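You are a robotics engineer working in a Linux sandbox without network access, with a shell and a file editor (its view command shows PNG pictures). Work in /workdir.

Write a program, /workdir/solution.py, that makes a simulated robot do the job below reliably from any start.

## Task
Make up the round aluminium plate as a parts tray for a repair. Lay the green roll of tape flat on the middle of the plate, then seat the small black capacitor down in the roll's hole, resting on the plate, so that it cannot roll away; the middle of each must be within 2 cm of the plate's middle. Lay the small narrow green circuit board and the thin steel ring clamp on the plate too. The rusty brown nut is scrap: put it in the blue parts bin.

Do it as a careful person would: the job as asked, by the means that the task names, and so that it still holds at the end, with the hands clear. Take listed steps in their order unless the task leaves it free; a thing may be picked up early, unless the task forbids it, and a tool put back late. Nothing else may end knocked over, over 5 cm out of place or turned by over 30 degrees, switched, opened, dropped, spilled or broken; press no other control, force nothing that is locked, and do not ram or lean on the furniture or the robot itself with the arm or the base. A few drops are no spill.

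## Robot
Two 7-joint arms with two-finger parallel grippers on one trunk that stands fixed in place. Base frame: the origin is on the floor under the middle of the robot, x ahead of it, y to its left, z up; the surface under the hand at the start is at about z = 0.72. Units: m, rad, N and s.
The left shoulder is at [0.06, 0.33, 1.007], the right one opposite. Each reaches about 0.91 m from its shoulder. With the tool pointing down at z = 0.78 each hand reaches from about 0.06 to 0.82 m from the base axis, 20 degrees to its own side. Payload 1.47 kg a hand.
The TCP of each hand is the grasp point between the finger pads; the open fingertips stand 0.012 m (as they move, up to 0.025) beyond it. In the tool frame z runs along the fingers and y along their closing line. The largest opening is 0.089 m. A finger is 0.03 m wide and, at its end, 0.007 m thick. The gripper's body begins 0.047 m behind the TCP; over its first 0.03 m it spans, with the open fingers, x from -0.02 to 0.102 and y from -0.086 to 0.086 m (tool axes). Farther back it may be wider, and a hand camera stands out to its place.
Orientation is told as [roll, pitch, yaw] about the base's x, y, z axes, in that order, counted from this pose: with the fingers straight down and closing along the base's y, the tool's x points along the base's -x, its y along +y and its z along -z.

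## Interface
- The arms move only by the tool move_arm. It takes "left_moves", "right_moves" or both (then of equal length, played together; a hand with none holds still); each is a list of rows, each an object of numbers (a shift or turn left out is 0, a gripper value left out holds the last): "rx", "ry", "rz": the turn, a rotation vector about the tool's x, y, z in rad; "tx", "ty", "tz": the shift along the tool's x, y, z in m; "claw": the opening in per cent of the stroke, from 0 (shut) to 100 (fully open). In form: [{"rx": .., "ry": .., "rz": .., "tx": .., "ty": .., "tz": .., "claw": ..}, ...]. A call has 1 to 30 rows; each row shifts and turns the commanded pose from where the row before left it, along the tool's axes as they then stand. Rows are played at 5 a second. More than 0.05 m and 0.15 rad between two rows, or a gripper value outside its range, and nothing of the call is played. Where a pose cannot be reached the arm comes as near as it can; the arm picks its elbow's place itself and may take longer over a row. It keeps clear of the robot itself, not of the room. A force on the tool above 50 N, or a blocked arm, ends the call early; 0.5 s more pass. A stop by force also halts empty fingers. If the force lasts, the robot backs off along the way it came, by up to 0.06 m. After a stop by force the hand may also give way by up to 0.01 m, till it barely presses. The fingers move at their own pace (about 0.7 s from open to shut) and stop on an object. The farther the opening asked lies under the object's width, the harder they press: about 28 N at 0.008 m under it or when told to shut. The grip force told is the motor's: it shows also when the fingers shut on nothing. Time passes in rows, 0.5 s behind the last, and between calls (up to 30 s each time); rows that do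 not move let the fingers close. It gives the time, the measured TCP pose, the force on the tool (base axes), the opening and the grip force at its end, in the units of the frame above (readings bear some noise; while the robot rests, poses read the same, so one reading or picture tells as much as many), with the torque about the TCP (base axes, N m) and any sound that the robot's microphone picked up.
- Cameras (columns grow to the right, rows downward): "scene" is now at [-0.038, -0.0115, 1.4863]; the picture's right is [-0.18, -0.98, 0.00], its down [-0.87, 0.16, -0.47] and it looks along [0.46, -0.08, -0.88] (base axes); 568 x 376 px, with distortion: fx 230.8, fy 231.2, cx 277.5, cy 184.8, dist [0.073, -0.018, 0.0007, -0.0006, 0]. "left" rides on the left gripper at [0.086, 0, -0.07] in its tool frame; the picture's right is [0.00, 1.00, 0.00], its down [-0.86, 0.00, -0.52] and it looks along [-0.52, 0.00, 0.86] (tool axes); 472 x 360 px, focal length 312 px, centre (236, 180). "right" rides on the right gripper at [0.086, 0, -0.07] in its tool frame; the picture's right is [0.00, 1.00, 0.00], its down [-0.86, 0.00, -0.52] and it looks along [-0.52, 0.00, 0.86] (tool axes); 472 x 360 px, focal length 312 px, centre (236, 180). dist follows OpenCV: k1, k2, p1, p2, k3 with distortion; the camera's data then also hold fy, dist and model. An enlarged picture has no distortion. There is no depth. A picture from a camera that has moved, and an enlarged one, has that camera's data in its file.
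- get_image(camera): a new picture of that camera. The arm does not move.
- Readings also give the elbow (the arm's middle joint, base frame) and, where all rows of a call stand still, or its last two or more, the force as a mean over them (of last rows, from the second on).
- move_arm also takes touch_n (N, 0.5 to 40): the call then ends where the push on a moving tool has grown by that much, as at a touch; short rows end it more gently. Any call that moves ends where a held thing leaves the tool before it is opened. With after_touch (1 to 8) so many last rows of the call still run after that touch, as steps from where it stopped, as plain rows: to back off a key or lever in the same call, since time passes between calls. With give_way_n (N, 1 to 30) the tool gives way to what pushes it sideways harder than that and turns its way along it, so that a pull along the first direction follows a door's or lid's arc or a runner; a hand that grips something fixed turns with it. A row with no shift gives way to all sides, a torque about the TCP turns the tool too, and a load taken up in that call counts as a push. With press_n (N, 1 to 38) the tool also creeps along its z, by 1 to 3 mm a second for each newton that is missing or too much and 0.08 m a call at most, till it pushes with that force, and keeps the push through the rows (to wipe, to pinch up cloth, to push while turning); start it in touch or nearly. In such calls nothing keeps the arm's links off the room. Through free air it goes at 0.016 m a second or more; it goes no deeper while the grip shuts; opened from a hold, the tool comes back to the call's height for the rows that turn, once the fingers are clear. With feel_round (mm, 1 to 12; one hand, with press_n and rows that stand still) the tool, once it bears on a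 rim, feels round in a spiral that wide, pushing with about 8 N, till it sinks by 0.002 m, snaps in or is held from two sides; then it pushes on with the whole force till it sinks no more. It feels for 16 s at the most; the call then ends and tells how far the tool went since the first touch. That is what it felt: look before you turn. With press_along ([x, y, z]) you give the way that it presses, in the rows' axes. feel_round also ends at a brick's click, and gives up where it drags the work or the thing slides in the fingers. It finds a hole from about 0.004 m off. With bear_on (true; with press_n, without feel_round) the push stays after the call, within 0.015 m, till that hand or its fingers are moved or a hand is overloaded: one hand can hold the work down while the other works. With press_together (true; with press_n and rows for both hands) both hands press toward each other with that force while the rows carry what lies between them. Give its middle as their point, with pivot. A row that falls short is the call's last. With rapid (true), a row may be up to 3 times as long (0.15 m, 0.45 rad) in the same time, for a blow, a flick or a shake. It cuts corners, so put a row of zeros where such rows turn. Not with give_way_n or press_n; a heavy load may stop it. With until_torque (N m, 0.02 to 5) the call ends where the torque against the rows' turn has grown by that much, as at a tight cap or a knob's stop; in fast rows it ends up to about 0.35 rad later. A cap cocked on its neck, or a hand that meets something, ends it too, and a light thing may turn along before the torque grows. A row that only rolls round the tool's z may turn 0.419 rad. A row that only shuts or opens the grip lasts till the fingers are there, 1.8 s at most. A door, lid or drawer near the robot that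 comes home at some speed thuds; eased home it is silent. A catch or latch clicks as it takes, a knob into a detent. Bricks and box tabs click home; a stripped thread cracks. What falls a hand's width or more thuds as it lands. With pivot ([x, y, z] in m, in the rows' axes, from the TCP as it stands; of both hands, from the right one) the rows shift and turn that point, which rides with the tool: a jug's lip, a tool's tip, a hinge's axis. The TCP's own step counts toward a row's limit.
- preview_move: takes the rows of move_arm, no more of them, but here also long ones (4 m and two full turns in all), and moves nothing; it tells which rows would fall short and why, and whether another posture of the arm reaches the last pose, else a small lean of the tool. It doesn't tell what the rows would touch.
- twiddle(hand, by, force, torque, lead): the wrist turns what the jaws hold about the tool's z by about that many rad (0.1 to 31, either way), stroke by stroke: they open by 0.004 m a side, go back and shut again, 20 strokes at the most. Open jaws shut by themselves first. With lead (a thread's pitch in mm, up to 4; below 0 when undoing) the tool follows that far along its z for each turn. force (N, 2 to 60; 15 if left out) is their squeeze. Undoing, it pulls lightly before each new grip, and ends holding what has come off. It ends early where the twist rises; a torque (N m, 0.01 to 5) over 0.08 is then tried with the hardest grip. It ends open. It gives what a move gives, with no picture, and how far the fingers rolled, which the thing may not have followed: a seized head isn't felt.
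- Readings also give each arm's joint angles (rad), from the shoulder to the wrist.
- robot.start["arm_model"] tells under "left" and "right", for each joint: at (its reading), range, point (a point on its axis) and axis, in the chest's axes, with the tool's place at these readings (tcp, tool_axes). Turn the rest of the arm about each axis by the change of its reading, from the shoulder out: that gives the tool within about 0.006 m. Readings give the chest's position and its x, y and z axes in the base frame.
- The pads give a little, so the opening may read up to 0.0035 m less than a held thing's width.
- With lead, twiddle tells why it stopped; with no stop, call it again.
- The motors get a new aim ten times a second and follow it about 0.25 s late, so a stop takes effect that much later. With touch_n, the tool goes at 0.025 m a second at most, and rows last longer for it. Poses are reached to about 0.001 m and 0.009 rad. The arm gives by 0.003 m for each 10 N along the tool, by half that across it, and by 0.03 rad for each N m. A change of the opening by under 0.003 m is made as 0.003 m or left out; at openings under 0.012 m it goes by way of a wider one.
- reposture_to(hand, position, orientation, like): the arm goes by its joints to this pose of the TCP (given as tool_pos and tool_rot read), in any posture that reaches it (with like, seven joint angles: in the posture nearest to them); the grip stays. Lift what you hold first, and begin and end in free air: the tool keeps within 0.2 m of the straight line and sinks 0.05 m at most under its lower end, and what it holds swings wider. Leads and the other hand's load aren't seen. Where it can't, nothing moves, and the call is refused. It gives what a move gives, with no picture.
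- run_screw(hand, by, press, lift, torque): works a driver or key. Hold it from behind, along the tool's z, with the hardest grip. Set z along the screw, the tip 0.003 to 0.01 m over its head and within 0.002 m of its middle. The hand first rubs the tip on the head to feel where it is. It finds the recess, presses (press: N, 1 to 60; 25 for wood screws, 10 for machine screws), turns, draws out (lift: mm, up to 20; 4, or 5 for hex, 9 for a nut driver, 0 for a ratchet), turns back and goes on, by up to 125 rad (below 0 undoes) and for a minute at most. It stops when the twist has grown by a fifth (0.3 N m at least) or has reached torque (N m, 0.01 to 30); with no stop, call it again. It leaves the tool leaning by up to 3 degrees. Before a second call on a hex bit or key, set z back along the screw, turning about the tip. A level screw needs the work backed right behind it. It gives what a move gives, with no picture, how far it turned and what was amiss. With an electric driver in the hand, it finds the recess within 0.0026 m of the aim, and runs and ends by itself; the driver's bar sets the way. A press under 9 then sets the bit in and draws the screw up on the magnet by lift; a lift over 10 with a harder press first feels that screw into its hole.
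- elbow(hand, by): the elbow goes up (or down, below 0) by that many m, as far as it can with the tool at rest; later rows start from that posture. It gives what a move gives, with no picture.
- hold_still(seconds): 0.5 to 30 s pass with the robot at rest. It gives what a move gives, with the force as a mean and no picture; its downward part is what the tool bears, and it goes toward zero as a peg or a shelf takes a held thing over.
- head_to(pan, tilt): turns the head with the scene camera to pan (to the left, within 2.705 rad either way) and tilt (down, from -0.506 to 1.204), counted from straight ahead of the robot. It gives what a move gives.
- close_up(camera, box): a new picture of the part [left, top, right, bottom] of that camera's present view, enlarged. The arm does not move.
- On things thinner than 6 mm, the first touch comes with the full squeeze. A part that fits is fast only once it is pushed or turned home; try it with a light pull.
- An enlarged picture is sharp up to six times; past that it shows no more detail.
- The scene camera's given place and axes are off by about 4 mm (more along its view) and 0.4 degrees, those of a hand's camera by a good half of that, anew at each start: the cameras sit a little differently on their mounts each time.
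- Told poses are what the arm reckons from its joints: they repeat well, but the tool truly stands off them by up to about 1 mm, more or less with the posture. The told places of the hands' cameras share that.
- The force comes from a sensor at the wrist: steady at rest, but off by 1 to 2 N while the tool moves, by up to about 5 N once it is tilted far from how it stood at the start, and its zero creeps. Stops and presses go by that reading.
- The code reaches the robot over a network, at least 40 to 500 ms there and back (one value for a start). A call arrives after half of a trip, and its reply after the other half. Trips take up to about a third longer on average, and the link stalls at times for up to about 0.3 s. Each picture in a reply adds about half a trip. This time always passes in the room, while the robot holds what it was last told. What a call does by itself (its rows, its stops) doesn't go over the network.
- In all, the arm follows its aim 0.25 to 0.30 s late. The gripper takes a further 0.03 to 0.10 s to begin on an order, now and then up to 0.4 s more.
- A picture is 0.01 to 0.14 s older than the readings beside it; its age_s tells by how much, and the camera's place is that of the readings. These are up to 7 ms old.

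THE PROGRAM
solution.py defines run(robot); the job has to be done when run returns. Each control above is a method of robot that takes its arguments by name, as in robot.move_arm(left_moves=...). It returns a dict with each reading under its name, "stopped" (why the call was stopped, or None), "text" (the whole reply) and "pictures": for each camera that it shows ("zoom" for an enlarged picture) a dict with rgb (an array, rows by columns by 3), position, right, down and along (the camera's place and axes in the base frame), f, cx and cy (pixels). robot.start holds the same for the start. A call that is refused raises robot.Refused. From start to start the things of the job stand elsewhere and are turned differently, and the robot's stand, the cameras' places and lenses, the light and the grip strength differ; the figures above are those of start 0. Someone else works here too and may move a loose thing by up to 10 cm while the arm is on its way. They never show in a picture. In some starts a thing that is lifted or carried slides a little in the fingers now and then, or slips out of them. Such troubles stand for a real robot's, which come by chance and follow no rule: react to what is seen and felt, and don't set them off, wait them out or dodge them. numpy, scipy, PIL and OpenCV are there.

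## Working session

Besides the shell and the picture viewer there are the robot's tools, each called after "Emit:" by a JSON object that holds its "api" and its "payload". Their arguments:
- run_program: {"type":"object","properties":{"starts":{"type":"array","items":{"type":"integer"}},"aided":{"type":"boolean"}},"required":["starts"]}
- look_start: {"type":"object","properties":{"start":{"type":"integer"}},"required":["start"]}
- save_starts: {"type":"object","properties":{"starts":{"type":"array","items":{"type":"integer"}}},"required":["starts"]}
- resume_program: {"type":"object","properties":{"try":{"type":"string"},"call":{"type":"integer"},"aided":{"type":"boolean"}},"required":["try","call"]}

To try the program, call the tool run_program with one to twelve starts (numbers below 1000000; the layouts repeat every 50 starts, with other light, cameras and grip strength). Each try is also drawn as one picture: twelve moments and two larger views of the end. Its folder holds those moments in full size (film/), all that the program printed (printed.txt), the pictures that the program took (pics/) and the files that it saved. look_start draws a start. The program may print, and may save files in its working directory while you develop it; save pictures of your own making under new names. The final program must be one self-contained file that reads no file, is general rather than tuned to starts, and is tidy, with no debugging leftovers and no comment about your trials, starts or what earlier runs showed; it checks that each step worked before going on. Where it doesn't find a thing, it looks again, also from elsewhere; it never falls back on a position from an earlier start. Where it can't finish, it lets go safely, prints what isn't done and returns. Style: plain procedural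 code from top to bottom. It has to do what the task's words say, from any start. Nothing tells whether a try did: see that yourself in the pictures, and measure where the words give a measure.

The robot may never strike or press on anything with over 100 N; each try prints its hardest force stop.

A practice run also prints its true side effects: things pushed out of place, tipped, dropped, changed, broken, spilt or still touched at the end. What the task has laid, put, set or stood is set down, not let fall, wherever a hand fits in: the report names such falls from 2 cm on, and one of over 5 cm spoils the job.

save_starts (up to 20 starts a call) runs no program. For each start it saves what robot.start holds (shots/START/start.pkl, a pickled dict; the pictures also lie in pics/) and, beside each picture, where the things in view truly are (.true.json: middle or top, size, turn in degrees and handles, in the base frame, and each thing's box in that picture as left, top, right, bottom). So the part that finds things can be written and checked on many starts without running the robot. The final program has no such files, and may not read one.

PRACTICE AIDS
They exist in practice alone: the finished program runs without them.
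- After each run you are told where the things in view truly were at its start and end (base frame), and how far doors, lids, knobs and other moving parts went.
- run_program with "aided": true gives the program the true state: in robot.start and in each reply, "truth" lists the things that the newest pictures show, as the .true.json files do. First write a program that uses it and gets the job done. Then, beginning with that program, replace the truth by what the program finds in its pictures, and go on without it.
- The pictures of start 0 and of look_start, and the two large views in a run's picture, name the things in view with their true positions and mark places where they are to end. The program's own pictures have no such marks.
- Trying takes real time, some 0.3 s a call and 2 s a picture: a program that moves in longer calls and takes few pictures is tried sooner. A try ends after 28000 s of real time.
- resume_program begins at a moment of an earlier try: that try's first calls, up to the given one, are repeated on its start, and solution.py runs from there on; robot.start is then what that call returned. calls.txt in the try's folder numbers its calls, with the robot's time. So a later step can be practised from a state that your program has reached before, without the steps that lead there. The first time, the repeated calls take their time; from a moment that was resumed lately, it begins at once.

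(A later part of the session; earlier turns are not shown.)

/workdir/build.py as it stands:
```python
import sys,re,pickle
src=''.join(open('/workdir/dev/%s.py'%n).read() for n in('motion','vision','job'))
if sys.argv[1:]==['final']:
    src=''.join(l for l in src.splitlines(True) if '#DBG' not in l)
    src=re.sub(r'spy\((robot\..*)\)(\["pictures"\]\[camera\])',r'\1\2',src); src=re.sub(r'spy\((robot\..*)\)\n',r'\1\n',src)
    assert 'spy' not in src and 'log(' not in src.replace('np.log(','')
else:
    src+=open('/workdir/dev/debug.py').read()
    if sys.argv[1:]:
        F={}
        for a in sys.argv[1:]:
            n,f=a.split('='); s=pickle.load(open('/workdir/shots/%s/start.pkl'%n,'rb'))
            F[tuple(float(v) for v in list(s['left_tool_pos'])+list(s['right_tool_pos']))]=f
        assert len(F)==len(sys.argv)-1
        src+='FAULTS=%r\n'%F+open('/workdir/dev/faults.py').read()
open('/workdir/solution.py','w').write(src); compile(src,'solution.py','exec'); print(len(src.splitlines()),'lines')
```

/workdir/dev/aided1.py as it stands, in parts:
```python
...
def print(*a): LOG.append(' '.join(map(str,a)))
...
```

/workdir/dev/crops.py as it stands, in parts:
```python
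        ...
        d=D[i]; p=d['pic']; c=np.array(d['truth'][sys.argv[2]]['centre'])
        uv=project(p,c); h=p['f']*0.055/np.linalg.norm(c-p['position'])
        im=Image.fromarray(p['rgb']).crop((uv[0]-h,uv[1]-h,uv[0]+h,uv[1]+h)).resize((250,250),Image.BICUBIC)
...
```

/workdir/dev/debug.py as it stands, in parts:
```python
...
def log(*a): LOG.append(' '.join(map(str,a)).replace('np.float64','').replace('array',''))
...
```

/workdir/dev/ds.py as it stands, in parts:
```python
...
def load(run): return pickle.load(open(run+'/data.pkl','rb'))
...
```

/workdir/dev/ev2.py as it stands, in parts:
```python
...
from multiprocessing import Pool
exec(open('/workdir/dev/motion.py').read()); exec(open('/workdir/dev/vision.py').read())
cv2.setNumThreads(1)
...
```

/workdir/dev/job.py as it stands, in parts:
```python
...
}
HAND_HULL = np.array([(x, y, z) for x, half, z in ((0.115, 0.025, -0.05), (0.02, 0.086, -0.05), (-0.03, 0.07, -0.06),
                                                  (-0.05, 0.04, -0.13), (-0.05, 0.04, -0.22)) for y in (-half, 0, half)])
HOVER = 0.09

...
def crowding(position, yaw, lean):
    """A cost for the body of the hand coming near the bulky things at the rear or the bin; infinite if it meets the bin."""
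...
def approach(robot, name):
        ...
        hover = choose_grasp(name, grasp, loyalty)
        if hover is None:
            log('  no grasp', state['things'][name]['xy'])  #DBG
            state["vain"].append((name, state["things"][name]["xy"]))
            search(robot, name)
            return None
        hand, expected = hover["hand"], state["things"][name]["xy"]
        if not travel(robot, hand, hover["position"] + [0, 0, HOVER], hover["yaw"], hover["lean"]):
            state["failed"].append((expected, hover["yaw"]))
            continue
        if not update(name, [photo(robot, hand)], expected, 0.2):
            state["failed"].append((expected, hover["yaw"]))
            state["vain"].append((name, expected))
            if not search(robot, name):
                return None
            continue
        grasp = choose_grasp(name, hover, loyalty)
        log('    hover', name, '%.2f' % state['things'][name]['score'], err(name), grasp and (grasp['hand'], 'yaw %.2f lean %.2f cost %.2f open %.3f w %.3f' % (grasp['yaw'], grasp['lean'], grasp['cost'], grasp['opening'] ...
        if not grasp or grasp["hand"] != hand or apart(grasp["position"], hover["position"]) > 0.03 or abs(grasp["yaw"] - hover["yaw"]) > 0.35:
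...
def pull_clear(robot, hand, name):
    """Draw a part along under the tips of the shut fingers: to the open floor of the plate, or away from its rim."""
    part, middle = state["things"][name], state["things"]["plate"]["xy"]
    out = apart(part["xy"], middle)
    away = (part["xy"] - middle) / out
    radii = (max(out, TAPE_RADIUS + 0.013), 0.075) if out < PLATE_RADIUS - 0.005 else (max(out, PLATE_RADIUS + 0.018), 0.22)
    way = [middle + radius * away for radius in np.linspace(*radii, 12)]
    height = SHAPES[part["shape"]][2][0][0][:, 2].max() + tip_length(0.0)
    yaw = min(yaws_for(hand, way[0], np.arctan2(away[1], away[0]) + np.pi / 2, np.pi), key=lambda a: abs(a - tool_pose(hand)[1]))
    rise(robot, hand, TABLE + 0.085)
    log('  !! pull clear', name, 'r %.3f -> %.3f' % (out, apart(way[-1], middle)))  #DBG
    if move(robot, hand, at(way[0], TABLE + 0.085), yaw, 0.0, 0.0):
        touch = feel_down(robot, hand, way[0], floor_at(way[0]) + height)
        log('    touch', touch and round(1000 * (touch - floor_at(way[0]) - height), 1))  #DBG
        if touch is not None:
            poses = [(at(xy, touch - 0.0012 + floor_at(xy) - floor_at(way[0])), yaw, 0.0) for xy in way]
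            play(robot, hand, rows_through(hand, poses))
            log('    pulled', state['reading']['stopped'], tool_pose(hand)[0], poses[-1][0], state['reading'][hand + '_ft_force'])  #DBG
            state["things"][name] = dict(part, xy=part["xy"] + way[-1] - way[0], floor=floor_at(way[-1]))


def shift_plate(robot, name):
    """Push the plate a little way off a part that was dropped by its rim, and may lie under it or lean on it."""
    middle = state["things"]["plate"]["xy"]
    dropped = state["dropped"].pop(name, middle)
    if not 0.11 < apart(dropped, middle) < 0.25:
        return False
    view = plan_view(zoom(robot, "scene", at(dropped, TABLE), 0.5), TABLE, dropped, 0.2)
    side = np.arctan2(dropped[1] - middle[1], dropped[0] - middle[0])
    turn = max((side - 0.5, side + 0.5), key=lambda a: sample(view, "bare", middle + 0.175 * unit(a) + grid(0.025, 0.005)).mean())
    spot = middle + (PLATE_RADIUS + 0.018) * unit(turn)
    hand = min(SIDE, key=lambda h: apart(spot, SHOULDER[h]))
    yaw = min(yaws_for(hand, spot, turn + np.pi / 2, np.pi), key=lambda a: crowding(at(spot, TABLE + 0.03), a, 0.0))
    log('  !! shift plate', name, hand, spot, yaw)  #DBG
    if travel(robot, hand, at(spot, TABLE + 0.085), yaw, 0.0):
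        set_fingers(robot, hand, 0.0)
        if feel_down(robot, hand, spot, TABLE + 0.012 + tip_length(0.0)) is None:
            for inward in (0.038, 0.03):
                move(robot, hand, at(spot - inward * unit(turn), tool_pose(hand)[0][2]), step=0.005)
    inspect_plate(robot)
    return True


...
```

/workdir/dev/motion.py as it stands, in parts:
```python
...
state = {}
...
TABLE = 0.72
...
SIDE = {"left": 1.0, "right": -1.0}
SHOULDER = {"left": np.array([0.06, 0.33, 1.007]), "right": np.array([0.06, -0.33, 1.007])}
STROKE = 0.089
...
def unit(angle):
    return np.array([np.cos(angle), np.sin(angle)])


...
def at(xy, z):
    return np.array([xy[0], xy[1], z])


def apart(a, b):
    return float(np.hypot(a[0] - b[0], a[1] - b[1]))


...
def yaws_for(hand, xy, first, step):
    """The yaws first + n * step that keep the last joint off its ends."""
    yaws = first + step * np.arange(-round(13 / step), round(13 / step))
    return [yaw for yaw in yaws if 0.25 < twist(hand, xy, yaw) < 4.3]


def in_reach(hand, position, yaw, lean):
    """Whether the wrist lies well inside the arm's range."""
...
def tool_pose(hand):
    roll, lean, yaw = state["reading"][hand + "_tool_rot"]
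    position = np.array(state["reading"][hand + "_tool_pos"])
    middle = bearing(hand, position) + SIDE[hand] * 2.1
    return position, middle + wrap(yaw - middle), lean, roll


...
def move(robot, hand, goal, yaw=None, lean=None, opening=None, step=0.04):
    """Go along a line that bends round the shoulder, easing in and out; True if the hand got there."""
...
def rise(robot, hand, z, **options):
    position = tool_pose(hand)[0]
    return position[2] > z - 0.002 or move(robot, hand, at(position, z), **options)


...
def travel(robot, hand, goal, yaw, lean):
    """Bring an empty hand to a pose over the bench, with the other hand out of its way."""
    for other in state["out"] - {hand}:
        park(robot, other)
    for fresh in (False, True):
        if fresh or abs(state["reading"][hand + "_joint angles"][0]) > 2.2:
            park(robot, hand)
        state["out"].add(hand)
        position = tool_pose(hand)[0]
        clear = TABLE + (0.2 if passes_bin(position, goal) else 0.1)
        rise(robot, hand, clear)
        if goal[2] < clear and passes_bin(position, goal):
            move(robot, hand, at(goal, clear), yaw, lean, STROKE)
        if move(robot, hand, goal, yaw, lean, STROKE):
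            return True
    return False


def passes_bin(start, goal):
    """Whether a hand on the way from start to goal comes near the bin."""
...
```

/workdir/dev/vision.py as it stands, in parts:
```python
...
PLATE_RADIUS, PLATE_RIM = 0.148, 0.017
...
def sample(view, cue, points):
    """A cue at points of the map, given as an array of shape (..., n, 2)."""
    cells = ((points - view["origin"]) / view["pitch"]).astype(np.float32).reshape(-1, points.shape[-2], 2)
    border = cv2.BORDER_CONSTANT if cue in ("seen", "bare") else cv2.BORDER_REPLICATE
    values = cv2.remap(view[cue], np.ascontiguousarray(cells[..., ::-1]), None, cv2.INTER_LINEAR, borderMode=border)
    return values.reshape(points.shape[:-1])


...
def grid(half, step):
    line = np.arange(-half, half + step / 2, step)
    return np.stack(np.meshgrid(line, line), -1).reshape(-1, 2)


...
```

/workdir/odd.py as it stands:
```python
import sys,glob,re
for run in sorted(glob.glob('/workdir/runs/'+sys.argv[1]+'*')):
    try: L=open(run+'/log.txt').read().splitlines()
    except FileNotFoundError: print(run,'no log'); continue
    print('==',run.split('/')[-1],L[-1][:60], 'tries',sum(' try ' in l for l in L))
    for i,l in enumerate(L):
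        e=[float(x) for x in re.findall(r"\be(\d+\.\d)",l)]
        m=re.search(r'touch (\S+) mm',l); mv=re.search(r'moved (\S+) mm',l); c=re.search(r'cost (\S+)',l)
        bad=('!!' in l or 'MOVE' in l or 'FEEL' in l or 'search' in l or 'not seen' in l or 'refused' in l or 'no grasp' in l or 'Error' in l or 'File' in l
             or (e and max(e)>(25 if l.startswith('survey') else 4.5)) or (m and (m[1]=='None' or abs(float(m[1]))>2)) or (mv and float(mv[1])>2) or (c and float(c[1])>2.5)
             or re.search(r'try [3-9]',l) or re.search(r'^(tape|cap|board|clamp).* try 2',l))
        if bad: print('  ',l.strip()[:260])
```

```bash
cd /workdir && cp -r dev old/dev_025 && python3 - <<'EOF'
import re
p='dev/job.py'; s=open(p).read()
old=s[s.index("    turn = max((side - 0.5, side + 0.5), key"):s.index("    log('  !! shift plate'")]
new='''    pushes = []
    for turn in (side - 0.5, side + 0.5):
        spot = middle + (PLATE_RADIUS + 0.018) * unit(turn)
        bare = sample(view, "bare", spot + 0.01 * unit(turn) + grid(0.025, 0.005)).mean()
        for hand in SIDE:
            for yaw in yaws_for(hand, spot, turn + np.pi / 2, np.pi):
                cost = crowding(at(spot, TABLE + 0.03), yaw, 0.0) + apart(spot, SHOULDER[hand]) - 3 * bare
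                if cost < np.inf and in_reach(hand, at(spot, TABLE + 0.085), yaw, 0.0):
                    pushes.append((cost, hand, spot, turn, yaw))
    if not pushes:
        return False
    _, hand, spot, turn, yaw = min(pushes, key=lambda push: push[0])
'''
s=s.replace(old,new)
old=s[s.index("    yaw = min(yaws_for(hand, way[0], np.arctan2(away[1]"):s.index("    log('  !! pull clear'")]
new='''    room = lambda a: sum(crowding(at(xy, TABLE + height), a, 0.0) for xy in way[::4] + way[-1:])
    yaws = [a for a in yaws_for(hand, way[0], np.arctan2(away[1], away[0]) + np.pi / 2, np.pi) if room(a) < np.inf]
    if not yaws:
        return
    yaw = min(yaws, key=lambda a: abs(a - tool_pose(hand)[1]))
    rise(robot, hand, TABLE + 0.085)
'''
s=s.replace(old,new)
s=s.replace('''            state["failed"].append((expected, hover["yaw"]))
            continue
        if not update''','''            state["failed"].append((expected, hover["yaw"]))
            return None
        if not update''')
s=s.replace('''HAND_HULL = np.array([(x, y, z) for x, half, z in ((0.115, 0.025, -0.05), (0.02, 0.086, -0.05), (-0.03, 0.07, -0.06),
                                                  (-0.05, 0.04, -0.13), (-0.05, 0.04, -0.22)) for y in (-half, 0, half)])
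''','''# The body of the hand, in tool axes, as sections (x, half width, z) and as points on them.
HAND_SECTIONS = [(0.115, 0.025, -0.05), (0.068, 0.04, -0.05), (0.02, 0.086, -0.05), (-0.03, 0.07, -0.06),
                 (-0.05, 0.04, -0.13), (-0.05, 0.04, -0.22)]
HAND_HULL = np.array([(x, y, z) for x, half, z in HAND_SECTIONS for y in np.linspace(-half, half, 5)])
''')
open(p,'w').write(s)
p='dev/motion.py'; s=open(p).read()
s=s.replace('''        if move(robot, hand, goal, yaw, lean, STROKE):
            return True
    return False
''','''        if move(robot, hand, goal, yaw, lean, STROKE):
            return True
        if state["reading"]["stopped"]:
            break
    return False
''')
open(p,'w').write(s)
EOF
diff -r old/dev_025 dev | grep -v pycache; python3 build.py 15=nutwall45 11=rand26 33=rand32 7=nutwall70 26=rand29 29=rand41 30=rand42 3=rand43; grep -h FAULT runs/023_start{11,33,26}/log.txt runs/024*/log.txt
```

```text
diff -r old/dev_025/job.py dev/job.py
187,188c187,190
< HAND_HULL = np.array([(x, y, z) for x, half, z in ((0.115, 0.025, -0.05), (0.02, 0.086, -0.05), (-0.03, 0.07, -0.06),
<                                                   (-0.05, 0.04, -0.13), (-0.05, 0.04, -0.22)) for y in (-half, 0, half)])
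---
> # The body of the hand, in tool axes, as sections (x, half width, z) and as points on them.
> HAND_SECTIONS = [(0.115, 0.025, -0.05), (0.068, 0.04, -0.05), (0.02, 0.086, -0.05), (-0.03, 0.07, -0.06),
>                  (-0.05, 0.04, -0.13), (-0.05, 0.04, -0.22)]
> HAND_HULL = np.array([(x, y, z) for x, half, z in HAND_SECTIONS for y in np.linspace(-half, half, 5)])
286c288
<             continue
---
>             return None
330c332,336
<     yaw = min(yaws_for(hand, way[0], np.arctan2(away[1], away[0]) + np.pi / 2, np.pi), key=lambda a: abs(a - tool_pose(hand)[1]))
---
>     room = lambda a: sum(crowding(at(xy, TABLE + height), a, 0.0) for xy in way[::4] + way[-1:])
>     yaws = [a for a in yaws_for(hand, way[0], np.arctan2(away[1], away[0]) + np.pi / 2, np.pi) if room(a) < np.inf]
>     if not yaws:
>         return
>     yaw = min(yaws, key=lambda a: abs(a - tool_pose(hand)[1]))
351,354c357,368
<     turn = max((side - 0.5, side + 0.5), key=lambda a: sample(view, "bare", middle + 0.175 * unit(a) + grid(0.025, 0.005)).mean())
<     spot = middle + (PLATE_RADIUS + 0.018) * unit(turn)
<     hand = min(SIDE, key=lambda h: apart(spot, SHOULDER[h]))
<     yaw = min(yaws_for(hand, spot, turn + np.pi / 2, np.pi), key=lambda a: crowding(at(spot, TABLE + 0.03), a, 0.0))
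---
>     pushes = []
>     for turn in (side - 0.5, side + 0.5):
>         spot = middle + (PLATE_RADIUS + 0.018) * unit(turn)
>         bare = sample(view, "bare", spot + 0.01 * unit(turn) + grid(0.025, 0.005)).mean()
>         for hand in SIDE:
>             for yaw in yaws_for(hand, spot, turn + np.pi / 2, np.pi):
>                 cost = crowding(at(spot, TABLE + 0.03), yaw, 0.0) + apart(spot, SHOULDER[hand]) - 3 * bare
>                 if cost < np.inf and in_reach(hand, at(spot, TABLE + 0.085), yaw, 0.0):
>                     pushes.append((cost, hand, spot, turn, yaw))
>     if not pushes:
>         return False
>     _, hand, spot, turn, yaw = min(pushes, key=lambda push: push[0])
diff -r old/dev_025/motion.py dev/motion.py
192a193,194
>         if state["reading"]["stopped"]:
>             break
1238 lines
FAULT rand26
FAULT rand32
FAULT rand31
FAULT rand26
FAULT rand31
FAULT rand32
```

```bash
cd /workdir && grep -n "FAULTS=" solution.py | cut -c1-600; grep -n "pushes" dev/job.py | head -3; ls runs | tail -5; grep -H FAULT runs/023_start{11,33,26}/log.txt
```

```text
1162:FAULTS={(0.3634, 0.2866, 1.1492, 0.3871, -0.0622, 1.1164): 'nutwall45', (0.4824, 0.3994, 1.0666, 0.3917, -0.0101, 1.1627): 'rand26', (0.3965, 0.2382, 1.0894, 0.388, -0.0528, 1.0735): 'rand32', (0.4219, 0.4067, 1.1368, 0.4624, -0.0231, 1.0946): 'nutwall70', (0.2295, 0.693, 1.0969, 0.4626, -0.0155, 1.1267): 'rand29', (0.396, 0.4833, 1.1024, 0.4622, 0.0222, 1.0767): 'rand41', (0.2646, 0.6752, 1.0579, 0.3854, -0.0671, 1.148): 'rand42', (0.3488, 0.1776, 1.145, 0.3749, -0.1131, 1.1158): 'rand43'}
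357:    pushes = []
365:                    pushes.append((cost, hand, spot, turn, yaw))
366:    if not pushes:
025_start15
025_start20
025_start25
025_start3
025_start7
runs/023_start11/log.txt:FAULT rand26
runs/023_start33/log.txt:FAULT rand32
runs/023_start26/log.txt:FAULT rand31
```

Emit:
{"api": "run_program", "payload": {"starts": [15,11,33,7,26,29,30,3], "aided": true}}

```text
start 15: the program ran to its end; ended at 243 s after 153 calls; force stops 0; side effects: rusty nut was dropped, not set down; rusty nut was let fall 14 cm into its place; picture: runs/026_start15/film.png
truly, at the start (base frame, m): insulating tape middle [0.252, 0.257, 0.729], turned 122.0 degrees; aluminium plate middle [0.41, -0.02, 0.729], turned -90.0 degrees; small black capacitor middle [0.327, 0.286, 0.728], turned 179.0 degrees; green circuit board middle [0.693, 0.036, 0.723], turned -136.0 degrees; steel neck clamp middle [0.471, 0.23, 0.722], turned -115.0 degrees; rusty nut middle [0.446, 0.323, 0.726], turned -51.0 degrees; salvage bin middle [0.329, -0.34, 0.782], turned -6.0 degrees
truly, at the end (base frame, m): insulating tape middle [0.411, -0.021, 0.731], turned 122.0 degrees; aluminium plate middle [0.41, -0.02, 0.729], turned -90.0 degrees; small black capacitor middle [0.412, -0.021, 0.73], turned 178.0 degrees; green circuit board middle [0.362, 0.03, 0.725], turned -136.0 degrees; steel neck clamp middle [0.466, 0.024, 0.724], turned -115.0 degrees; rusty nut middle [0.318, -0.184, 0.73], turned -146.0 degrees; salvage bin middle [0.329, -0.34, 0.782], turned -6.0 degrees
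truly, parts that move: pliers handle turns from 0 (shut) to 32 (open) degrees: 0.1 at the start, 0.1 to 0.1 on the way, 0.1 at the end
Not done: the nut is not in the bin

start 11: the program ran to its end; ended at 598 s after 354 calls; force stops 0; side effects: green circuit board was let fall 3 cm into its place; picture: runs/026_start11/film.png
truly, at the start (base frame, m): insulating tape middle [0.438, 0.379, 0.729], turned 49.0 degrees; aluminium plate middle [0.432, 0.03, 0.729], turned -91.0 degrees; small black capacitor middle [0.298, 0.374, 0.728], turned 151.0 degrees; green circuit board middle [0.791, 0.037, 0.723], turned -6.0 degrees; steel neck clamp middle [0.653, 0.24, 0.722], turned 131.0 degrees; rusty nut middle [0.539, 0.326, 0.726], turned 159.0 degrees; salvage bin middle [0.466, -0.233, 0.782], turned -87.0 degrees; television front frame middle [0.717, 0.549, 0.884], turned -71.0 degrees; purple toothbrush middle [0.727, 0.325, 0.728], turned 24.0 degrees
truly, at the end (base frame, m): insulating tape middle [0.432, -0.002, 0.731], turned 49.0 degrees; aluminium plate middle [0.431, -0.002, 0.729], turned -89.0 degrees; small black capacitor middle [0.432, 0.001, 0.73], turned -145.0 degrees; green circuit board middle [0.494, -0.052, 0.727], turned 5.0 degrees; steel neck clamp middle [0.509, 0.134, 0.732], turned 155.0 degrees; rusty nut middle [0.431, -0.234, 0.73], turned -58.0 degrees; salvage bin middle [0.466, -0.233, 0.783], turned -87.0 degrees
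truly, parts that move: television volume down key slides from 0 (shut) to 2 (open) mm: -0 at the start, -0 to -0 on the way, -0 at the end; pliers handle turns from 0 (shut) to 32 (open) degrees: 0.1 at the start, 0.1 to 0.1 on the way, 0.1 at the end; television channel up key slides from 0 (shut) to 2 (open) mm: -0 at the start, -0 to -0 on the way, -0 at the end; television channel down key slides from 0 (shut) to 2 (open) mm: -0 at the start, -0 to -0 on the way, -0 at the end; television volume up key slides from 0 (shut) to 2 (open) mm: -0 at the start, -0 to -0 on the way, -0 at the end
Not done: the ring clamp is not on the plate

start 33: the program ran to its end; ended at 302 s after 184 calls; force stops 0; side effects: green circuit board was let fall 3 cm into its place; picture: runs/026_start33/film.png
truly, at the start (base frame, m): insulating tape middle [0.546, 0.311, 0.729], turned -102.0 degrees; aluminium plate middle [0.46, 0.03, 0.729], turned -90.0 degrees; small black capacitor middle [0.472, 0.454, 0.728], turned 12.0 degrees; green circuit board middle [0.808, 0.056, 0.723], turned -98.0 degrees; steel neck clamp middle [0.748, 0.197, 0.722], turned -51.0 degrees; rusty nut middle [0.497, 0.214, 0.726], turned 162.0 degrees; salvage bin middle [0.517, -0.304, 0.782], turned -162.0 degrees
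truly, at the end (base frame, m): insulating tape middle [0.46, 0.028, 0.731], turned -101.0 degrees; aluminium plate middle [0.46, 0.03, 0.729], turned -90.0 degrees; small black capacitor middle [0.456, 0.026, 0.73], turned 32.0 degrees; green circuit board middle [0.5, -0.035, 0.725], turned -162.0 degrees; steel neck clamp middle [0.48, 0.09, 0.724], turned -55.0 degrees; rusty nut middle [0.526, -0.339, 0.73], turned 108.0 degrees; salvage bin middle [0.517, -0.304, 0.783], turned -162.0 degrees
truly, parts that move: pliers handle turns from 0 (shut) to 32 (open) degrees: 0.1 at the start, 0.1 to 0.1 on the way, 0.1 at the end; television power key slides from 0 (shut) to 2 (open) mm: -0 at the start, -0 to -0 on the way, -0 at the end

start 7: the program ran to its end; ended at 289 s after 160 calls; force stops 0; side effects: none; picture: runs/026_start7/film.png
truly, at the start (base frame, m): insulating tape middle [0.316, 0.352, 0.729], turned 33.0 degrees; aluminium plate middle [0.46, 0.03, 0.729], turned -90.0 degrees; small black capacitor middle [0.594, 0.35, 0.728], turned -67.0 degrees; green circuit board middle [0.691, 0.234, 0.723], turned 28.0 degrees; steel neck clamp middle [0.443, 0.336, 0.722], turned 141.0 degrees; rusty nut middle [0.404, 0.456, 0.726], turned 178.0 degrees; salvage bin middle [0.558, -0.28, 0.782], turned 92.0 degrees
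truly, at the end (base frame, m): insulating tape middle [0.46, 0.03, 0.731], turned 32.0 degrees; aluminium plate middle [0.46, 0.03, 0.729], turned -90.0 degrees; small black capacitor middle [0.461, 0.027, 0.73], turned -69.0 degrees; green circuit board middle [0.427, 0.093, 0.725], turned 28.0 degrees; steel neck clamp middle [0.525, 0.006, 0.724], turned -174.0 degrees; rusty nut middle [0.526, -0.281, 0.73], turned -118.0 degrees; salvage bin middle [0.558, -0.28, 0.783], turned 92.0 degrees
truly, parts that move: pliers handle turns from 0 (shut) to 32 (open) degrees: 0.1 at the start, 0.1 to 0.1 on the way, 0.1 at the end

start 26: the program ran to its end; ended at 423 s after 231 calls; force stops 0; side effects: none; picture: runs/026_start26/film.png
truly, at the start (base frame, m): insulating tape middle [0.391, 0.284, 0.729], turned -102.0 degrees; aluminium plate middle [0.41, 0.03, 0.729], turned -90.0 degrees; small black capacitor middle [0.427, 0.439, 0.728], turned -50.0 degrees; green circuit board middle [0.75, 0.07, 0.723], turned 51.0 degrees; steel neck clamp middle [0.51, 0.304, 0.722], turned 81.0 degrees; rusty nut middle [0.424, 0.503, 0.726], turned -2.0 degrees; salvage bin middle [0.418, -0.279, 0.782], turned -154.0 degrees
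truly, at the end (base frame, m): insulating tape middle [0.409, 0.029, 0.731], turned -102.0 degrees; aluminium plate middle [0.409, 0.03, 0.729], turned -91.0 degrees; small black capacitor middle [0.413, 0.031, 0.73], turned -47.0 degrees; green circuit board middle [0.455, 0.085, 0.726], turned 0.0 degrees; steel neck clamp middle [0.396, 0.099, 0.724], turned 64.0 degrees; rusty nut middle [0.346, -0.251, 0.734], turned 136.0 degrees; salvage bin middle [0.418, -0.279, 0.783], turned -154.0 degrees
truly, parts that move: pliers handle turns from 0 (shut) to 32 (open) degrees: 0.1 at the start, 0.1 to 0.1 on the way, 0.1 at the end

start 29: the program ran to its end; ended at 307 s after 200 calls; force stops 0; side effects: green circuit board was let fall 2 cm into its place; picture: runs/026_start29/film.png
truly, at the start (base frame, m): insulating tape middle [0.317, 0.432, 0.729], turned -98.0 degrees; aluminium plate middle [0.41, 0.03, 0.729], turned -90.0 degrees; small black capacitor middle [0.408, 0.305, 0.728], turned 172.0 degrees; green circuit board middle [0.654, 0.083, 0.723], turned 144.0 degrees; steel neck clamp middle [0.42, 0.392, 0.722], turned 15.0 degrees; rusty nut middle [0.439, 0.494, 0.726], turned -7.0 degrees; salvage bin middle [0.433, -0.286, 0.782], turned 154.0 degrees
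truly, at the end (base frame, m): insulating tape middle [0.412, 0.029, 0.731], turned -91.0 degrees; aluminium plate middle [0.41, 0.03, 0.729], turned -90.0 degrees; small black capacitor middle [0.412, 0.029, 0.73], turned 145.0 degrees; green circuit board middle [0.468, 0.086, 0.725], turned 128.0 degrees; steel neck clamp middle [0.359, 0.043, 0.724], turned 20.0 degrees; rusty nut middle [0.418, -0.299, 0.734], turned 170.0 degrees; salvage bin middle [0.433, -0.286, 0.783], turned 154.0 degrees
truly, parts that move: pliers handle turns from 0 (shut) to 32 (open) degrees: 0.1 at the start, 0.1 to 0.1 on the way, 0.1 at the end

start 30: the program ran to its end; ended at 374 s after 216 calls; force stops 0; side effects: green circuit board was let fall 3 cm into its place; steel neck clamp was let fall 3 cm into its place; picture: runs/026_start30/film.png
truly, at the start (base frame, m): insulating tape middle [0.442, 0.28, 0.729], turned -13.0 degrees; aluminium plate middle [0.399, -0.043, 0.729], turned 88.0 degrees; small black capacitor middle [0.318, 0.423, 0.728], turned -162.0 degrees; green circuit board middle [0.661, 0.124, 0.723], turned 85.0 degrees; steel neck clamp middle [0.743, 0.103, 0.722], turned 130.0 degrees; rusty nut middle [0.54, 0.482, 0.726], turned -23.0 degrees; salvage bin middle [0.456, -0.323, 0.782], turned 104.0 degrees
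truly, at the end (base frame, m): insulating tape middle [0.399, -0.049, 0.731], turned -4.0 degrees; aluminium plate middle [0.399, -0.043, 0.729], turned 88.0 degrees; small black capacitor middle [0.398, -0.05, 0.73], turned -165.0 degrees; green circuit board middle [0.49, -0.025, 0.727], turned 104.0 degrees; steel neck clamp middle [0.446, 0.014, 0.724], turned 128.0 degrees; rusty nut middle [0.423, -0.331, 0.734], turned 15.0 degrees; salvage bin middle [0.456, -0.323, 0.783], turned 104.0 degrees
truly, parts that move: television channel up key slides from 0 (shut) to 2 (open) mm: -0 at the start, -0 to -0 on the way, -0 at the end; television channel down key slides from 0 (shut) to 2 (open) mm: -0 at the start, -0 to -0 on the way, -0 at the end; television volume up key slides from 0 (shut) to 2 (open) mm: -0 at the start, -0 to -0 on the way, -0 at the end; television volume down key slides from 0 (shut) to 2 (open) mm: -0 at the start, -0 to -0 on the way, -0 at the end; television power key slides from 0 (shut) to 2 (open) mm: -0 at the start, -0 to -0 on the way, -0 at the end; pliers handle turns from 0 (shut) to 32 (open) degrees: 0.1 at the start, 0.1 to 0.1 on the way, 0.1 at the end; television menu key slides from 0 (shut) to 2 (open) mm: -0 at the start, -0 to -0 on the way, -0 at the end

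start 3: the program ran to its end; ended at 403 s after 206 calls; force stops 0; side effects: green circuit board was let fall 2 cm into its place; picture: runs/026_start3/film.png
truly, at the start (base frame, m): insulating tape middle [0.451, 0.237, 0.729], turned 92.0 degrees; aluminium plate middle [0.48, -0.064, 0.729], turned 86.0 degrees; small black capacitor middle [0.298, 0.159, 0.728], turned 27.0 degrees; green circuit board middle [0.766, 0.049, 0.723], turned -69.0 degrees; steel neck clamp middle [0.569, 0.22, 0.722], turned -103.0 degrees; rusty nut middle [0.423, 0.373, 0.726], turned 88.0 degrees; salvage bin middle [0.43, -0.398, 0.782], turned -165.0 degrees
truly, at the end (base frame, m): insulating tape middle [0.48, -0.066, 0.731], turned 89.0 degrees; aluminium plate middle [0.48, -0.064, 0.729], turned 86.0 degrees; small black capacitor middle [0.479, -0.067, 0.73], turned 26.0 degrees; green circuit board middle [0.565, -0.015, 0.728], turned -64.0 degrees; steel neck clamp middle [0.486, 0.008, 0.724], turned -71.0 degrees; rusty nut middle [0.438, -0.43, 0.73], turned -15.0 degrees; salvage bin middle [0.43, -0.398, 0.783], turned -165.0 degrees
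truly, parts that move: pliers handle turns from 0 (shut) to 32 (open) degrees: 0.1 at the start, 0.1 to 0.1 on the way, 0.1 at the end
```

```bash
cd /workdir; sed -n '/^clamp try 1/,$p' runs/026_start11/log.txt | cut -c1-250; python3 odd.py 026_start15
```

```text
clamp try 1 t=242
    hover clamp 0.77 e1.6 ('left', 'yaw 1.70 lean 0.00 cost 0.18 open 0.051 w 0.031')
    again clamp 0.86 moved 0.3 mm 0.00
  floor 0.7201123076923077 0.72 uphill 0.0000 [0.771, 0.934, -0.787, 1.627, 0.796, 0.93, -1.763]
  width 0.0324 25.9 ahead 0.0008
  ## r 0.147
  ## dropped clamp [0.51335239 0.1536766 ]
  !! LOST clamp [0.5143 0.1524 0.7778] None
    (truth: clamp moved [0.653, 0.24, 0.722] -> [0.516, 0.158, 0.733] tilt 46)
  measure plate e1.1
    hole black 0.65
  plate e1.1 {'tape': (1.0, 0.0, 'e0.4'), 'board': (0.91, 0.083, 'e0.6')} ['board', 'capacitor', 'tape']
clamp try 2 t=270
  search clamp
survey {}
   reposture left [0.834, -0.524, -0.873, 1.805, -0.396, 1.681, -2.164]
     -> [-0.374, -0.271, -0.019, 1.826, -0.005, 1.587, -2.539] None
  measure plate e0.7
    hole black 0.65
  plate e0.7 {'tape': (0.99, 0.001, 'e0.8'), 'board': (0.99, 0.084, 'e0.9')} ['board', 'capacitor', 'tape']
clamp try 3 t=322
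  search clamp
survey {}
  !! shift plate clamp left [0.44638402 0.19491212] 3.0514608606330613
    (truth: tape moved [0.433, 0.03, 0.731] -> [0.432, -0.003, 0.731] tilt 0)
    (truth: plate moved [0.432, 0.03, 0.729] -> [0.431, -0.003, 0.729] tilt 0)
    (truth: capacitor moved [0.434, 0.031, 0.73] -> [0.432, 0.001, 0.73] tilt 90)
    (truth: board moved [0.496, -0.023, 0.728] -> [0.495, -0.052, 0.727] tilt 6)
    (truth: clamp moved [0.516, 0.158, 0.733] -> [0.51, 0.134, 0.732] tilt 40)
  measure plate e1.2
    hole black 0.60
  plate e1.2 {'tape': (0.99, 0.001, 'e0.9'), 'board': (0.99, 0.081, 'e1.3')} ['board', 'capacitor', 'tape']
clamp try 4 t=381
  search clamp
survey {}
clamp try 9 t=414
  search clamp
survey {}
nut try 1 t=444
    hover nut 0.86 e0.9 ('left', 'yaw 0.67 lean 0.00 cost 0.07 open 0.035 w 0.021')
    again nut 0.80 moved 0.3 mm 0.00
  floor 0.7202533333333333 0.72 uphill 0.0000 [0.122, 0.426, -0.108, 2.208, 0.096, 0.511, -2.527]
  width 0.0208 23.0 ahead 0.0004
  relay [0.43193007 0.19269156] 1.0
  lower nut touch 0.5 mm 0.0208
nut try 2 t=471
    hover nut 0.87 e1.8 ('right', 'yaw 0.67 lean 0.00 cost 0.03 open 0.035 w 0.021')
    again nut 0.87 moved 0.5 mm 0.00
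  floor 0.7197266666666666 0.72 uphill 0.0000 [0.827, 0.867, 0.168, 1.428, -0.171, 0.859, -2.763]
  width 0.0208 24.0 ahead 0.0004
  ## r 0.12
  ## dropped nut [0.38636137 0.10835232]
  !! LOST nut [0.3861 0.1082 0.7798] None
    (truth: nut moved [0.433, 0.193, 0.726] -> [0.389, 0.092, 0.731] tilt 16)
  measure bin e0.5
  bin e0.5 area mm2 0
  search nut
nut try 3 t=512
    hover nut 0.88 e0.6 ('right', 'yaw 0.44 lean 0.00 cost 1.13 open 0.035 w 0.021')
    again nut 0.76 moved 0.7 mm 0.05
  floor 0.7314266666666667 0.7244322082421675 uphill 0.0072 [1.089, 0.541, -0.188, 1.974, 0.161, 0.641, -2.793]
  width 0.0116 0.0 ahead -0.0003
  !! pick failed 0.0116 None
  !! LOST nut [0.3889 0.0927 0.7604] None
nut try 4 t=528
    hover nut 0.87 e0.5 ('right', 'yaw -0.51 lean 0.00 cost 1.24 open 0.035 w 0.021')
    again nut 0.78 moved 0.3 mm 0.09
  !! pull clear nut r 0.101 -> 0.075
    touch 1.2
    pulled None [0.4027 0.0658 0.7587] [0.4021551  0.06652797 0.75864868] [-0.1, 0.0, -0.1]
  !! pick failed 0.0 None
nut try 5 t=546
    (truth: nut moved [0.392, 0.09, 0.73] -> [0.396, 0.078, 0.728] tilt 2)
    hover nut 0.63 e0.6 ('right', 'yaw -1.65 lean 0.00 cost 1.03 open 0.035 w 0.021')
    again nut 0.72 moved 0.3 mm 0.01
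  floor 0.7258533333333332 0.722 uphill 0.0052 [1.306, 0.583, -0.438, 1.988, 0.394, 0.651, -0.881]
  width 0.0208 23.5 ahead -0.0002
    (truth: nut moved [0.396, 0.078, 0.728] -> [0.432, -0.234, 0.875] tilt 1)
    bin held 0.34 [ 6.6 -0.1] 0.01
  lower nut touch 0.9 mm 0.0208
  measure bin e1.2
  bin e1.2 area mm2 288
  measure plate e1.0
    hole black 0.61
  plate e1.0 {'tape': (0.99, 0.001, 'e0.7'), 'board': (0.99, 0.081, 'e1.6')} ['board', 'capacitor', 'nut', 'tape']
   reposture right [1.344, -0.944, -0.918, 1.747, -0.768, 1.963, -1.808]
     -> [-0.365, -0.269, -0.026, 1.824, -0.007, 1.587, -2.536] None
END ['board', 'capacitor', 'nut', 'tape'] t=598 {'left': (0.75, ([-0.4,  1. ,  0.4])), 'right': (0.66, ([-1.2, -1.4,  1.2]))}
== 026_start15 END ['board', 'capacitor', 'clamp', 'tape'] t=243 {'left': ( tries 13
   again nut 0.00 moved 17.3 mm 0.25
   !! LOST nut [ 0.3245 -0.1764  0.8967] None
   search nut
   nut try 3 t=218
   no grasp [ 0.31813575 -0.1844119 ]
   search nut
   nut try 4 t=220
   no grasp [ 0.31819921 -0.18457169]
   search nut
   nut try 5 t=222
   no grasp [ 0.31847999 -0.18442607]
   search nut
   nut try 6 t=224
   no grasp [ 0.31836764 -0.18427576]
   search nut
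   nut try 7 t=226
   no grasp [ 0.31831641 -0.18430646]
   search nut
   nut try 8 t=228
   no grasp [ 0.31824019 -0.18447439]
   search nut
   nut try 9 t=230
   no grasp [ 0.31847089 -0.18410125]
   search nut
```

View /workdir/runs/026_start11/film.png

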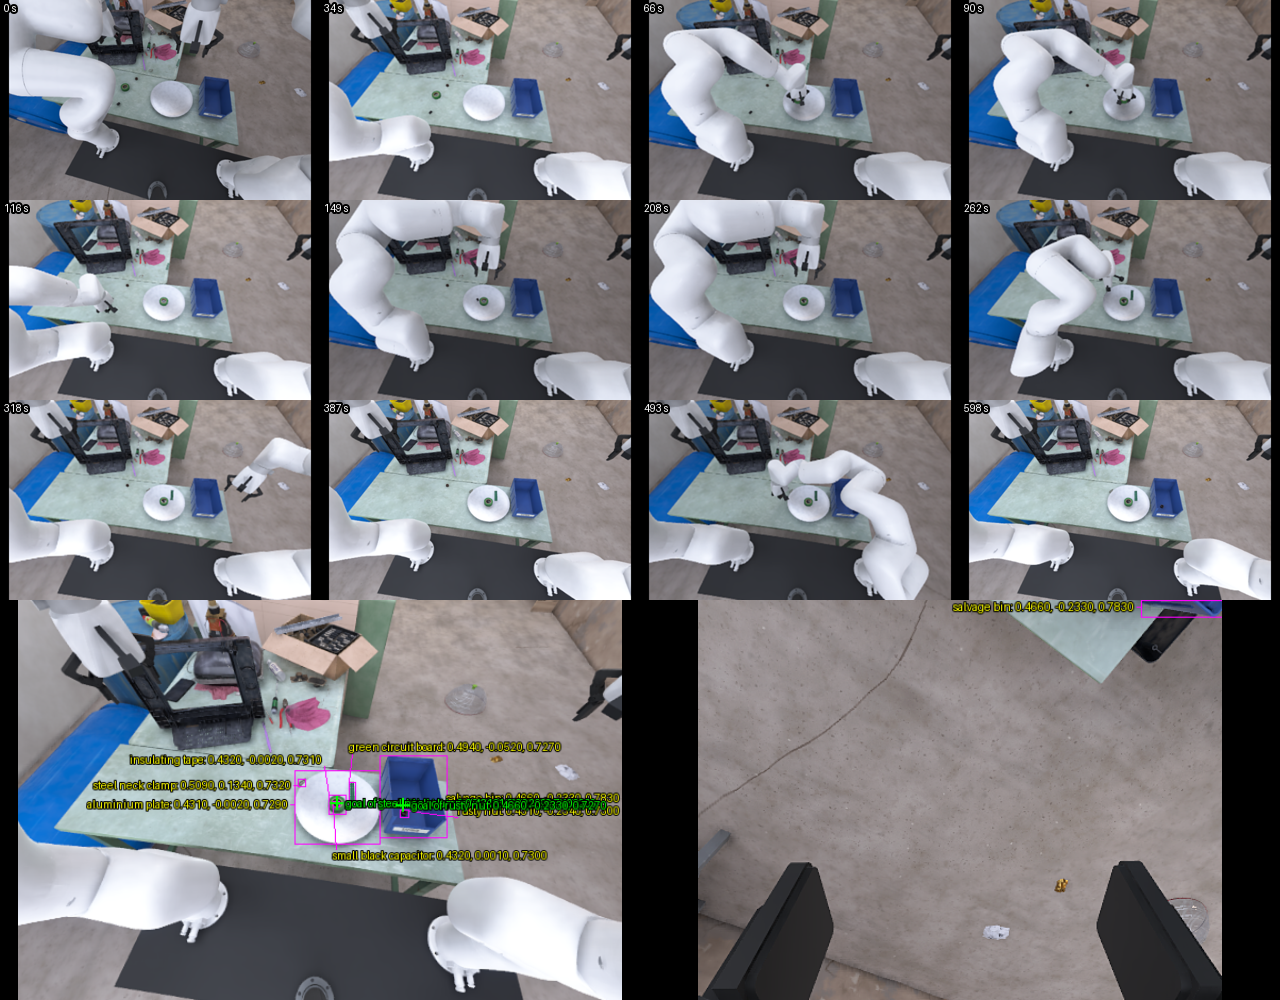

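```bash
cd /workdir && cat dev/crops.py dev/show.py; python3 - <<'EOF'
import pickle,numpy as np,cv2
D=pickle.load(open('runs/026_start11/data.pkl','rb'))
L=open('runs/026_start11/log.txt').read().splitlines()
k=[i for i,l in enumerate(L) if 'LOST clamp' in l][0]
def project(p,x):
    r=np.array(x)-p['position']; d=r@p['along']
    return np.array([p['cx']+p['f']*(r@p['right'])/d,p['cy']+p['f']*(r@p['down'])/d]),d
T=[]
for i,d in enumerate(D):
    if d['at']>k and 'clamp' in d['truth'] and d['camera']!='scene':
        p=d['pic']; c=d['truth']['clamp']['centre']; uv,dep=project(p,c); h,w=p['rgb'].shape[:2]
        if dep>0 and 10<uv[0]<w-10 and 10<uv[1]<h-10:
            r=0.04*p['f']/dep
            M=np.array([[120/r,0,120-uv[0]*120/r],[0,120/r,120-uv[1]*120/r]])
            t=cv2.warpAffine(p['rgb'],M,(240,240),flags=cv2.INTER_CUBIC)
            f=[(round(x['score'],2),round(x['bare'],2)) for n,F in d['found'] if n=='clamp' for x in F if np.hypot(*(x['xy']-c[:2]))<0.015]
            print(i,d['camera'],round(dep,2),round(p['f']),f)
            cv2.putText(t,str(i),(4,16),0,0.5,(255,0,0),1); T.append(t)
T=T[:15]
while len(T)%5: T.append(np.zeros((240,240,3),np.uint8))
cv2.imwrite('v/lean.png',np.vstack([np.hstack(T[i:i+5]) for i in range(0,len(T),5)])[...,::-1])
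EOF
```

```text
import sys,pickle,numpy as np,cv2
from PIL import Image,ImageDraw
exec(open('/workdir/dev/motion.py').read()); exec(open('/workdir/dev/vision.py').read())
# usage: out name run:i,j,k ...
tiles=[]
for a in sys.argv[3:]:
    run,idx=a.split(':'); D=pickle.load(open('/workdir/runs/'+run+'/data.pkl','rb'))
    for i in map(int,idx.split(',')):
        d=D[i]; p=d['pic']; c=np.array(d['truth'][sys.argv[2]]['centre'])
        uv=project(p,c); h=p['f']*0.055/np.linalg.norm(c-p['position'])
        im=Image.fromarray(p['rgb']).crop((uv[0]-h,uv[1]-h,uv[0]+h,uv[1]+h)).resize((250,250),Image.BICUBIC)
        ImageDraw.Draw(im).text((3,3),'%s %d'%(run[-7:],i),fill=(255,0,0)); tiles.append(im)
n=min(5,len(tiles)); M=Image.new('RGB',(250*n,250*((len(tiles)+n-1)//n)))
for k,t in enumerate(tiles): M.paste(t,(250*(k%n),250*(k//n)))
M.save('/workdir/v/'+sys.argv[1]+'.png')
import sys,pickle,numpy as np
from PIL import Image
run=sys.argv[1]; D=pickle.load(open('/workdir/runs/'+run+'/data.pkl','rb'))
name=sys.argv[2]
for i,d in enumerate(D):
    for n,fs in d['found']:
        if n==name:
            t=d['truth'].get(name)
            for f in fs:
                e=np.linalg.norm(f['xy']-t['centre'][:2]) if t else 0
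                if e<0.04 or len(sys.argv)>3: print(i,d['camera'],d['at'],f['shape'],f['xy'].round(3),'e%.1f'%(1000*e),{k:round(float(f[k]),2) for k in('score','bare','warm','green')})
48 left 0.4 312 []
49 left 0.4 594 [(0.17, 1.0)]
50 left 0.21 312 [(0.2, 0.96), (0.2, 0.95)]
51 left 0.29 312 [(0.24, 0.97)]
63 left 0.32 312 []
64 left 0.29 312 [(0.18, 0.94)]
65 right 0.31 312 []
67 right 0.41 312 []
68 right 0.41 588 [(0.15, 0.96), (0.15, 0.98)]
80 left 0.32 312 []
81 left 0.29 312 [(0.17, 0.94)]
82 right 0.31 312 []
85 left 0.4 312 []
86 left 0.4 594 [(0.24, 0.98)]
98 left 0.32 312 [(0.16, 1.0)]
99 left 0.28 312 [(0.21, 0.94)]
100 right 0.31 312 []
113 left 0.32 312 [(0.16, 1.0)]
114 left 0.28 312 [(0.21, 0.95)]
115 right 0.3 312 []
120 right 0.2 312 []
121 right 0.15 312 []
123 right 0.41 312 []
124 right 0.26 312 []
126 right 0.23 312 []
127 right 0.18 312 []
128 right 0.16 312 []
133 right 0.41 312 []
134 right 0.41 591 [(0.21, 0.95)]
```

View /workdir/v/lean.png

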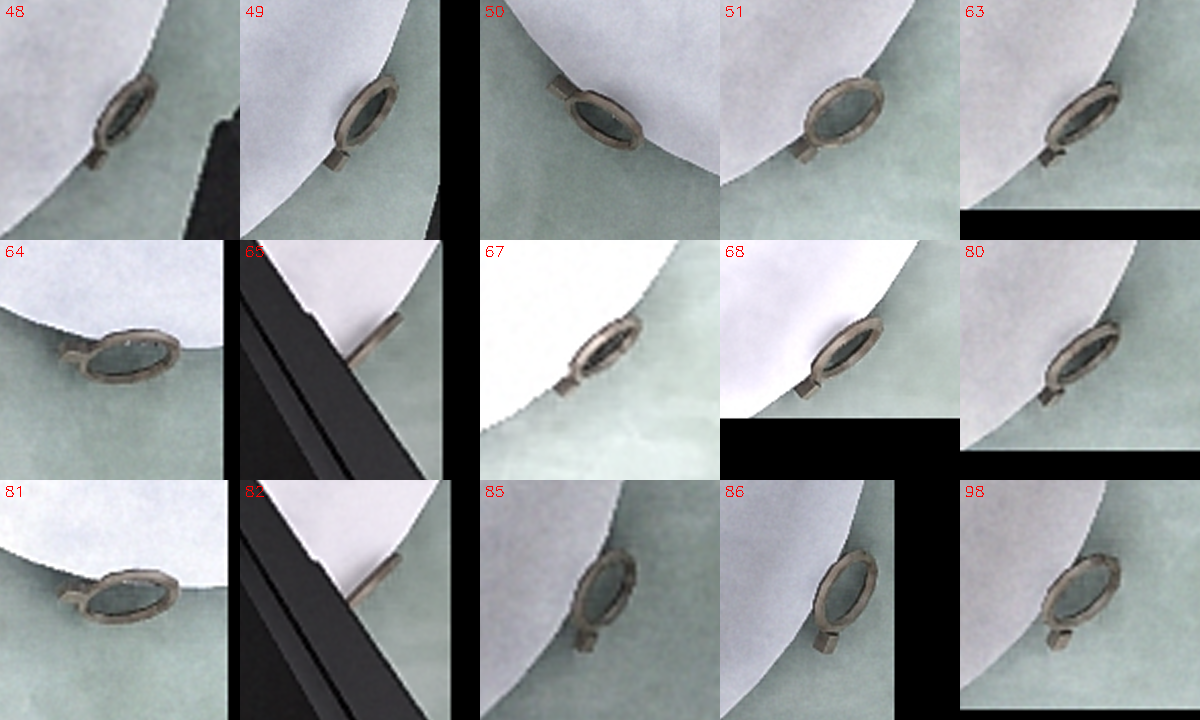

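```bash
cd /workdir && for d in runs/009* runs/010* runs/011* runs/022*; do [ -f $d/log.txt ] && awk -v d=${d#runs/} '/ try /{t=$0} /MOVE/{m=$0} /LOST/{print d, "|", t, "|", $0; }' $d/log.txt; done | cut -c1-170; ls -d runs/009* runs/010* runs/011* runs/022* | wc -l
```

```text
010_start15 | nut try 2 t=155 |   !! LOST nut [0.4093 0.175  0.779 ] stopped in row 5 (right hand): the held thing left the tool; the commanded pose is now the measured o
010_start31 | capacitor try 1 t=46 |   !! LOST capacitor [0.5043 0.2687 0.7851] stopped in row 5 (left hand): the held thing left the tool; the commanded pose is now the 
010_start7 | tape try 1 t=28 |   !! LOST tape [0.4593 0.0302 0.7766] stopped in row 1 (left hand): the held thing left the tool; the commanded pose is now the measured on
011_start74 | board try 1 t=89 |   !! LOST board [0.4681 0.0493 0.7792] stopped in row 10 (left hand): the held thing left the tool; the commanded pose is now the measure
011_start74 | board try 2 t=115 |   !! LOST board [0.408  0.0499 0.7538] stopped in row 14 (left hand): the held thing left the tool; the commanded pose is now the measur
011_start75 | nut try 1 t=156 |   !! LOST nut [0.7166 0.2235 0.7796] stopped in row 5 (left hand): the held thing left the tool; the commanded pose is now the measured on
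022_start50 | nut try 1 t=161 |   !! LOST nut [0.4278 0.2237 0.7791] stopped in row 6 (left hand): the held thing left the tool; the commanded pose is now the measured on
022_start51 | capacitor try 1 t=74 |   !! LOST capacitor [0.4238 0.0127 0.7838] stopped in row 12 (left hand): the held thing left the tool; the commanded pose is now the
022_start51 | nut try 2 t=234 |   !! LOST nut [ 0.4206 -0.3392  0.8863] stopped in row 4 (right hand): the held thing left the tool; the commanded pose is now the measure
022_start52 | board try 1 t=99 |   !! LOST board [0.6136 0.0274 0.7798] stopped in row 6 (left hand): the held thing left the tool; the commanded pose is now the measured
022_start56 | capacitor try 1 t=63 |   !! LOST capacitor [0.2914 0.1176 0.7848] stopped in row 5 (left hand): the held thing left the tool; the commanded pose is now the 
022_start56 | nut try 2 t=200 |   !! LOST nut [ 0.3293 -0.1386  0.8963] stopped in row 6 (right hand): the held thing left the tool; the commanded pose is now the measure
022_start58 | nut try 1 t=146 |   !! LOST nut [ 0.3091 -0.3274  0.8416] stopped in row 15 (right hand): the held thing left the tool; the commanded pose is now the measur
022_start59 | tape try 1 t=33 |   !! LOST tape [0.4191 0.0595 0.7769] stopped in row 6 (left hand): the held thing left the tool; the commanded pose is now the measured o
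022_start59 | tape try 2 t=59 |   !! LOST tape [0.3935 0.0192 0.7812] stopped in row 5 (left hand): the held thing left the tool; the commanded pose is now the measured o
022_start59 | nut try 2 t=220 |   !! LOST nut [0.3777 0.1849 0.7774] stopped in row 5 (right hand): the held thing left the tool; the commanded pose is now the measured o
022_start61 | capacitor try 1 t=73 |   !! LOST capacitor [0.4233 0.0543 0.7849] stopped in row 19 (left hand): the held thing left the tool; the commanded pose is now the
37
```

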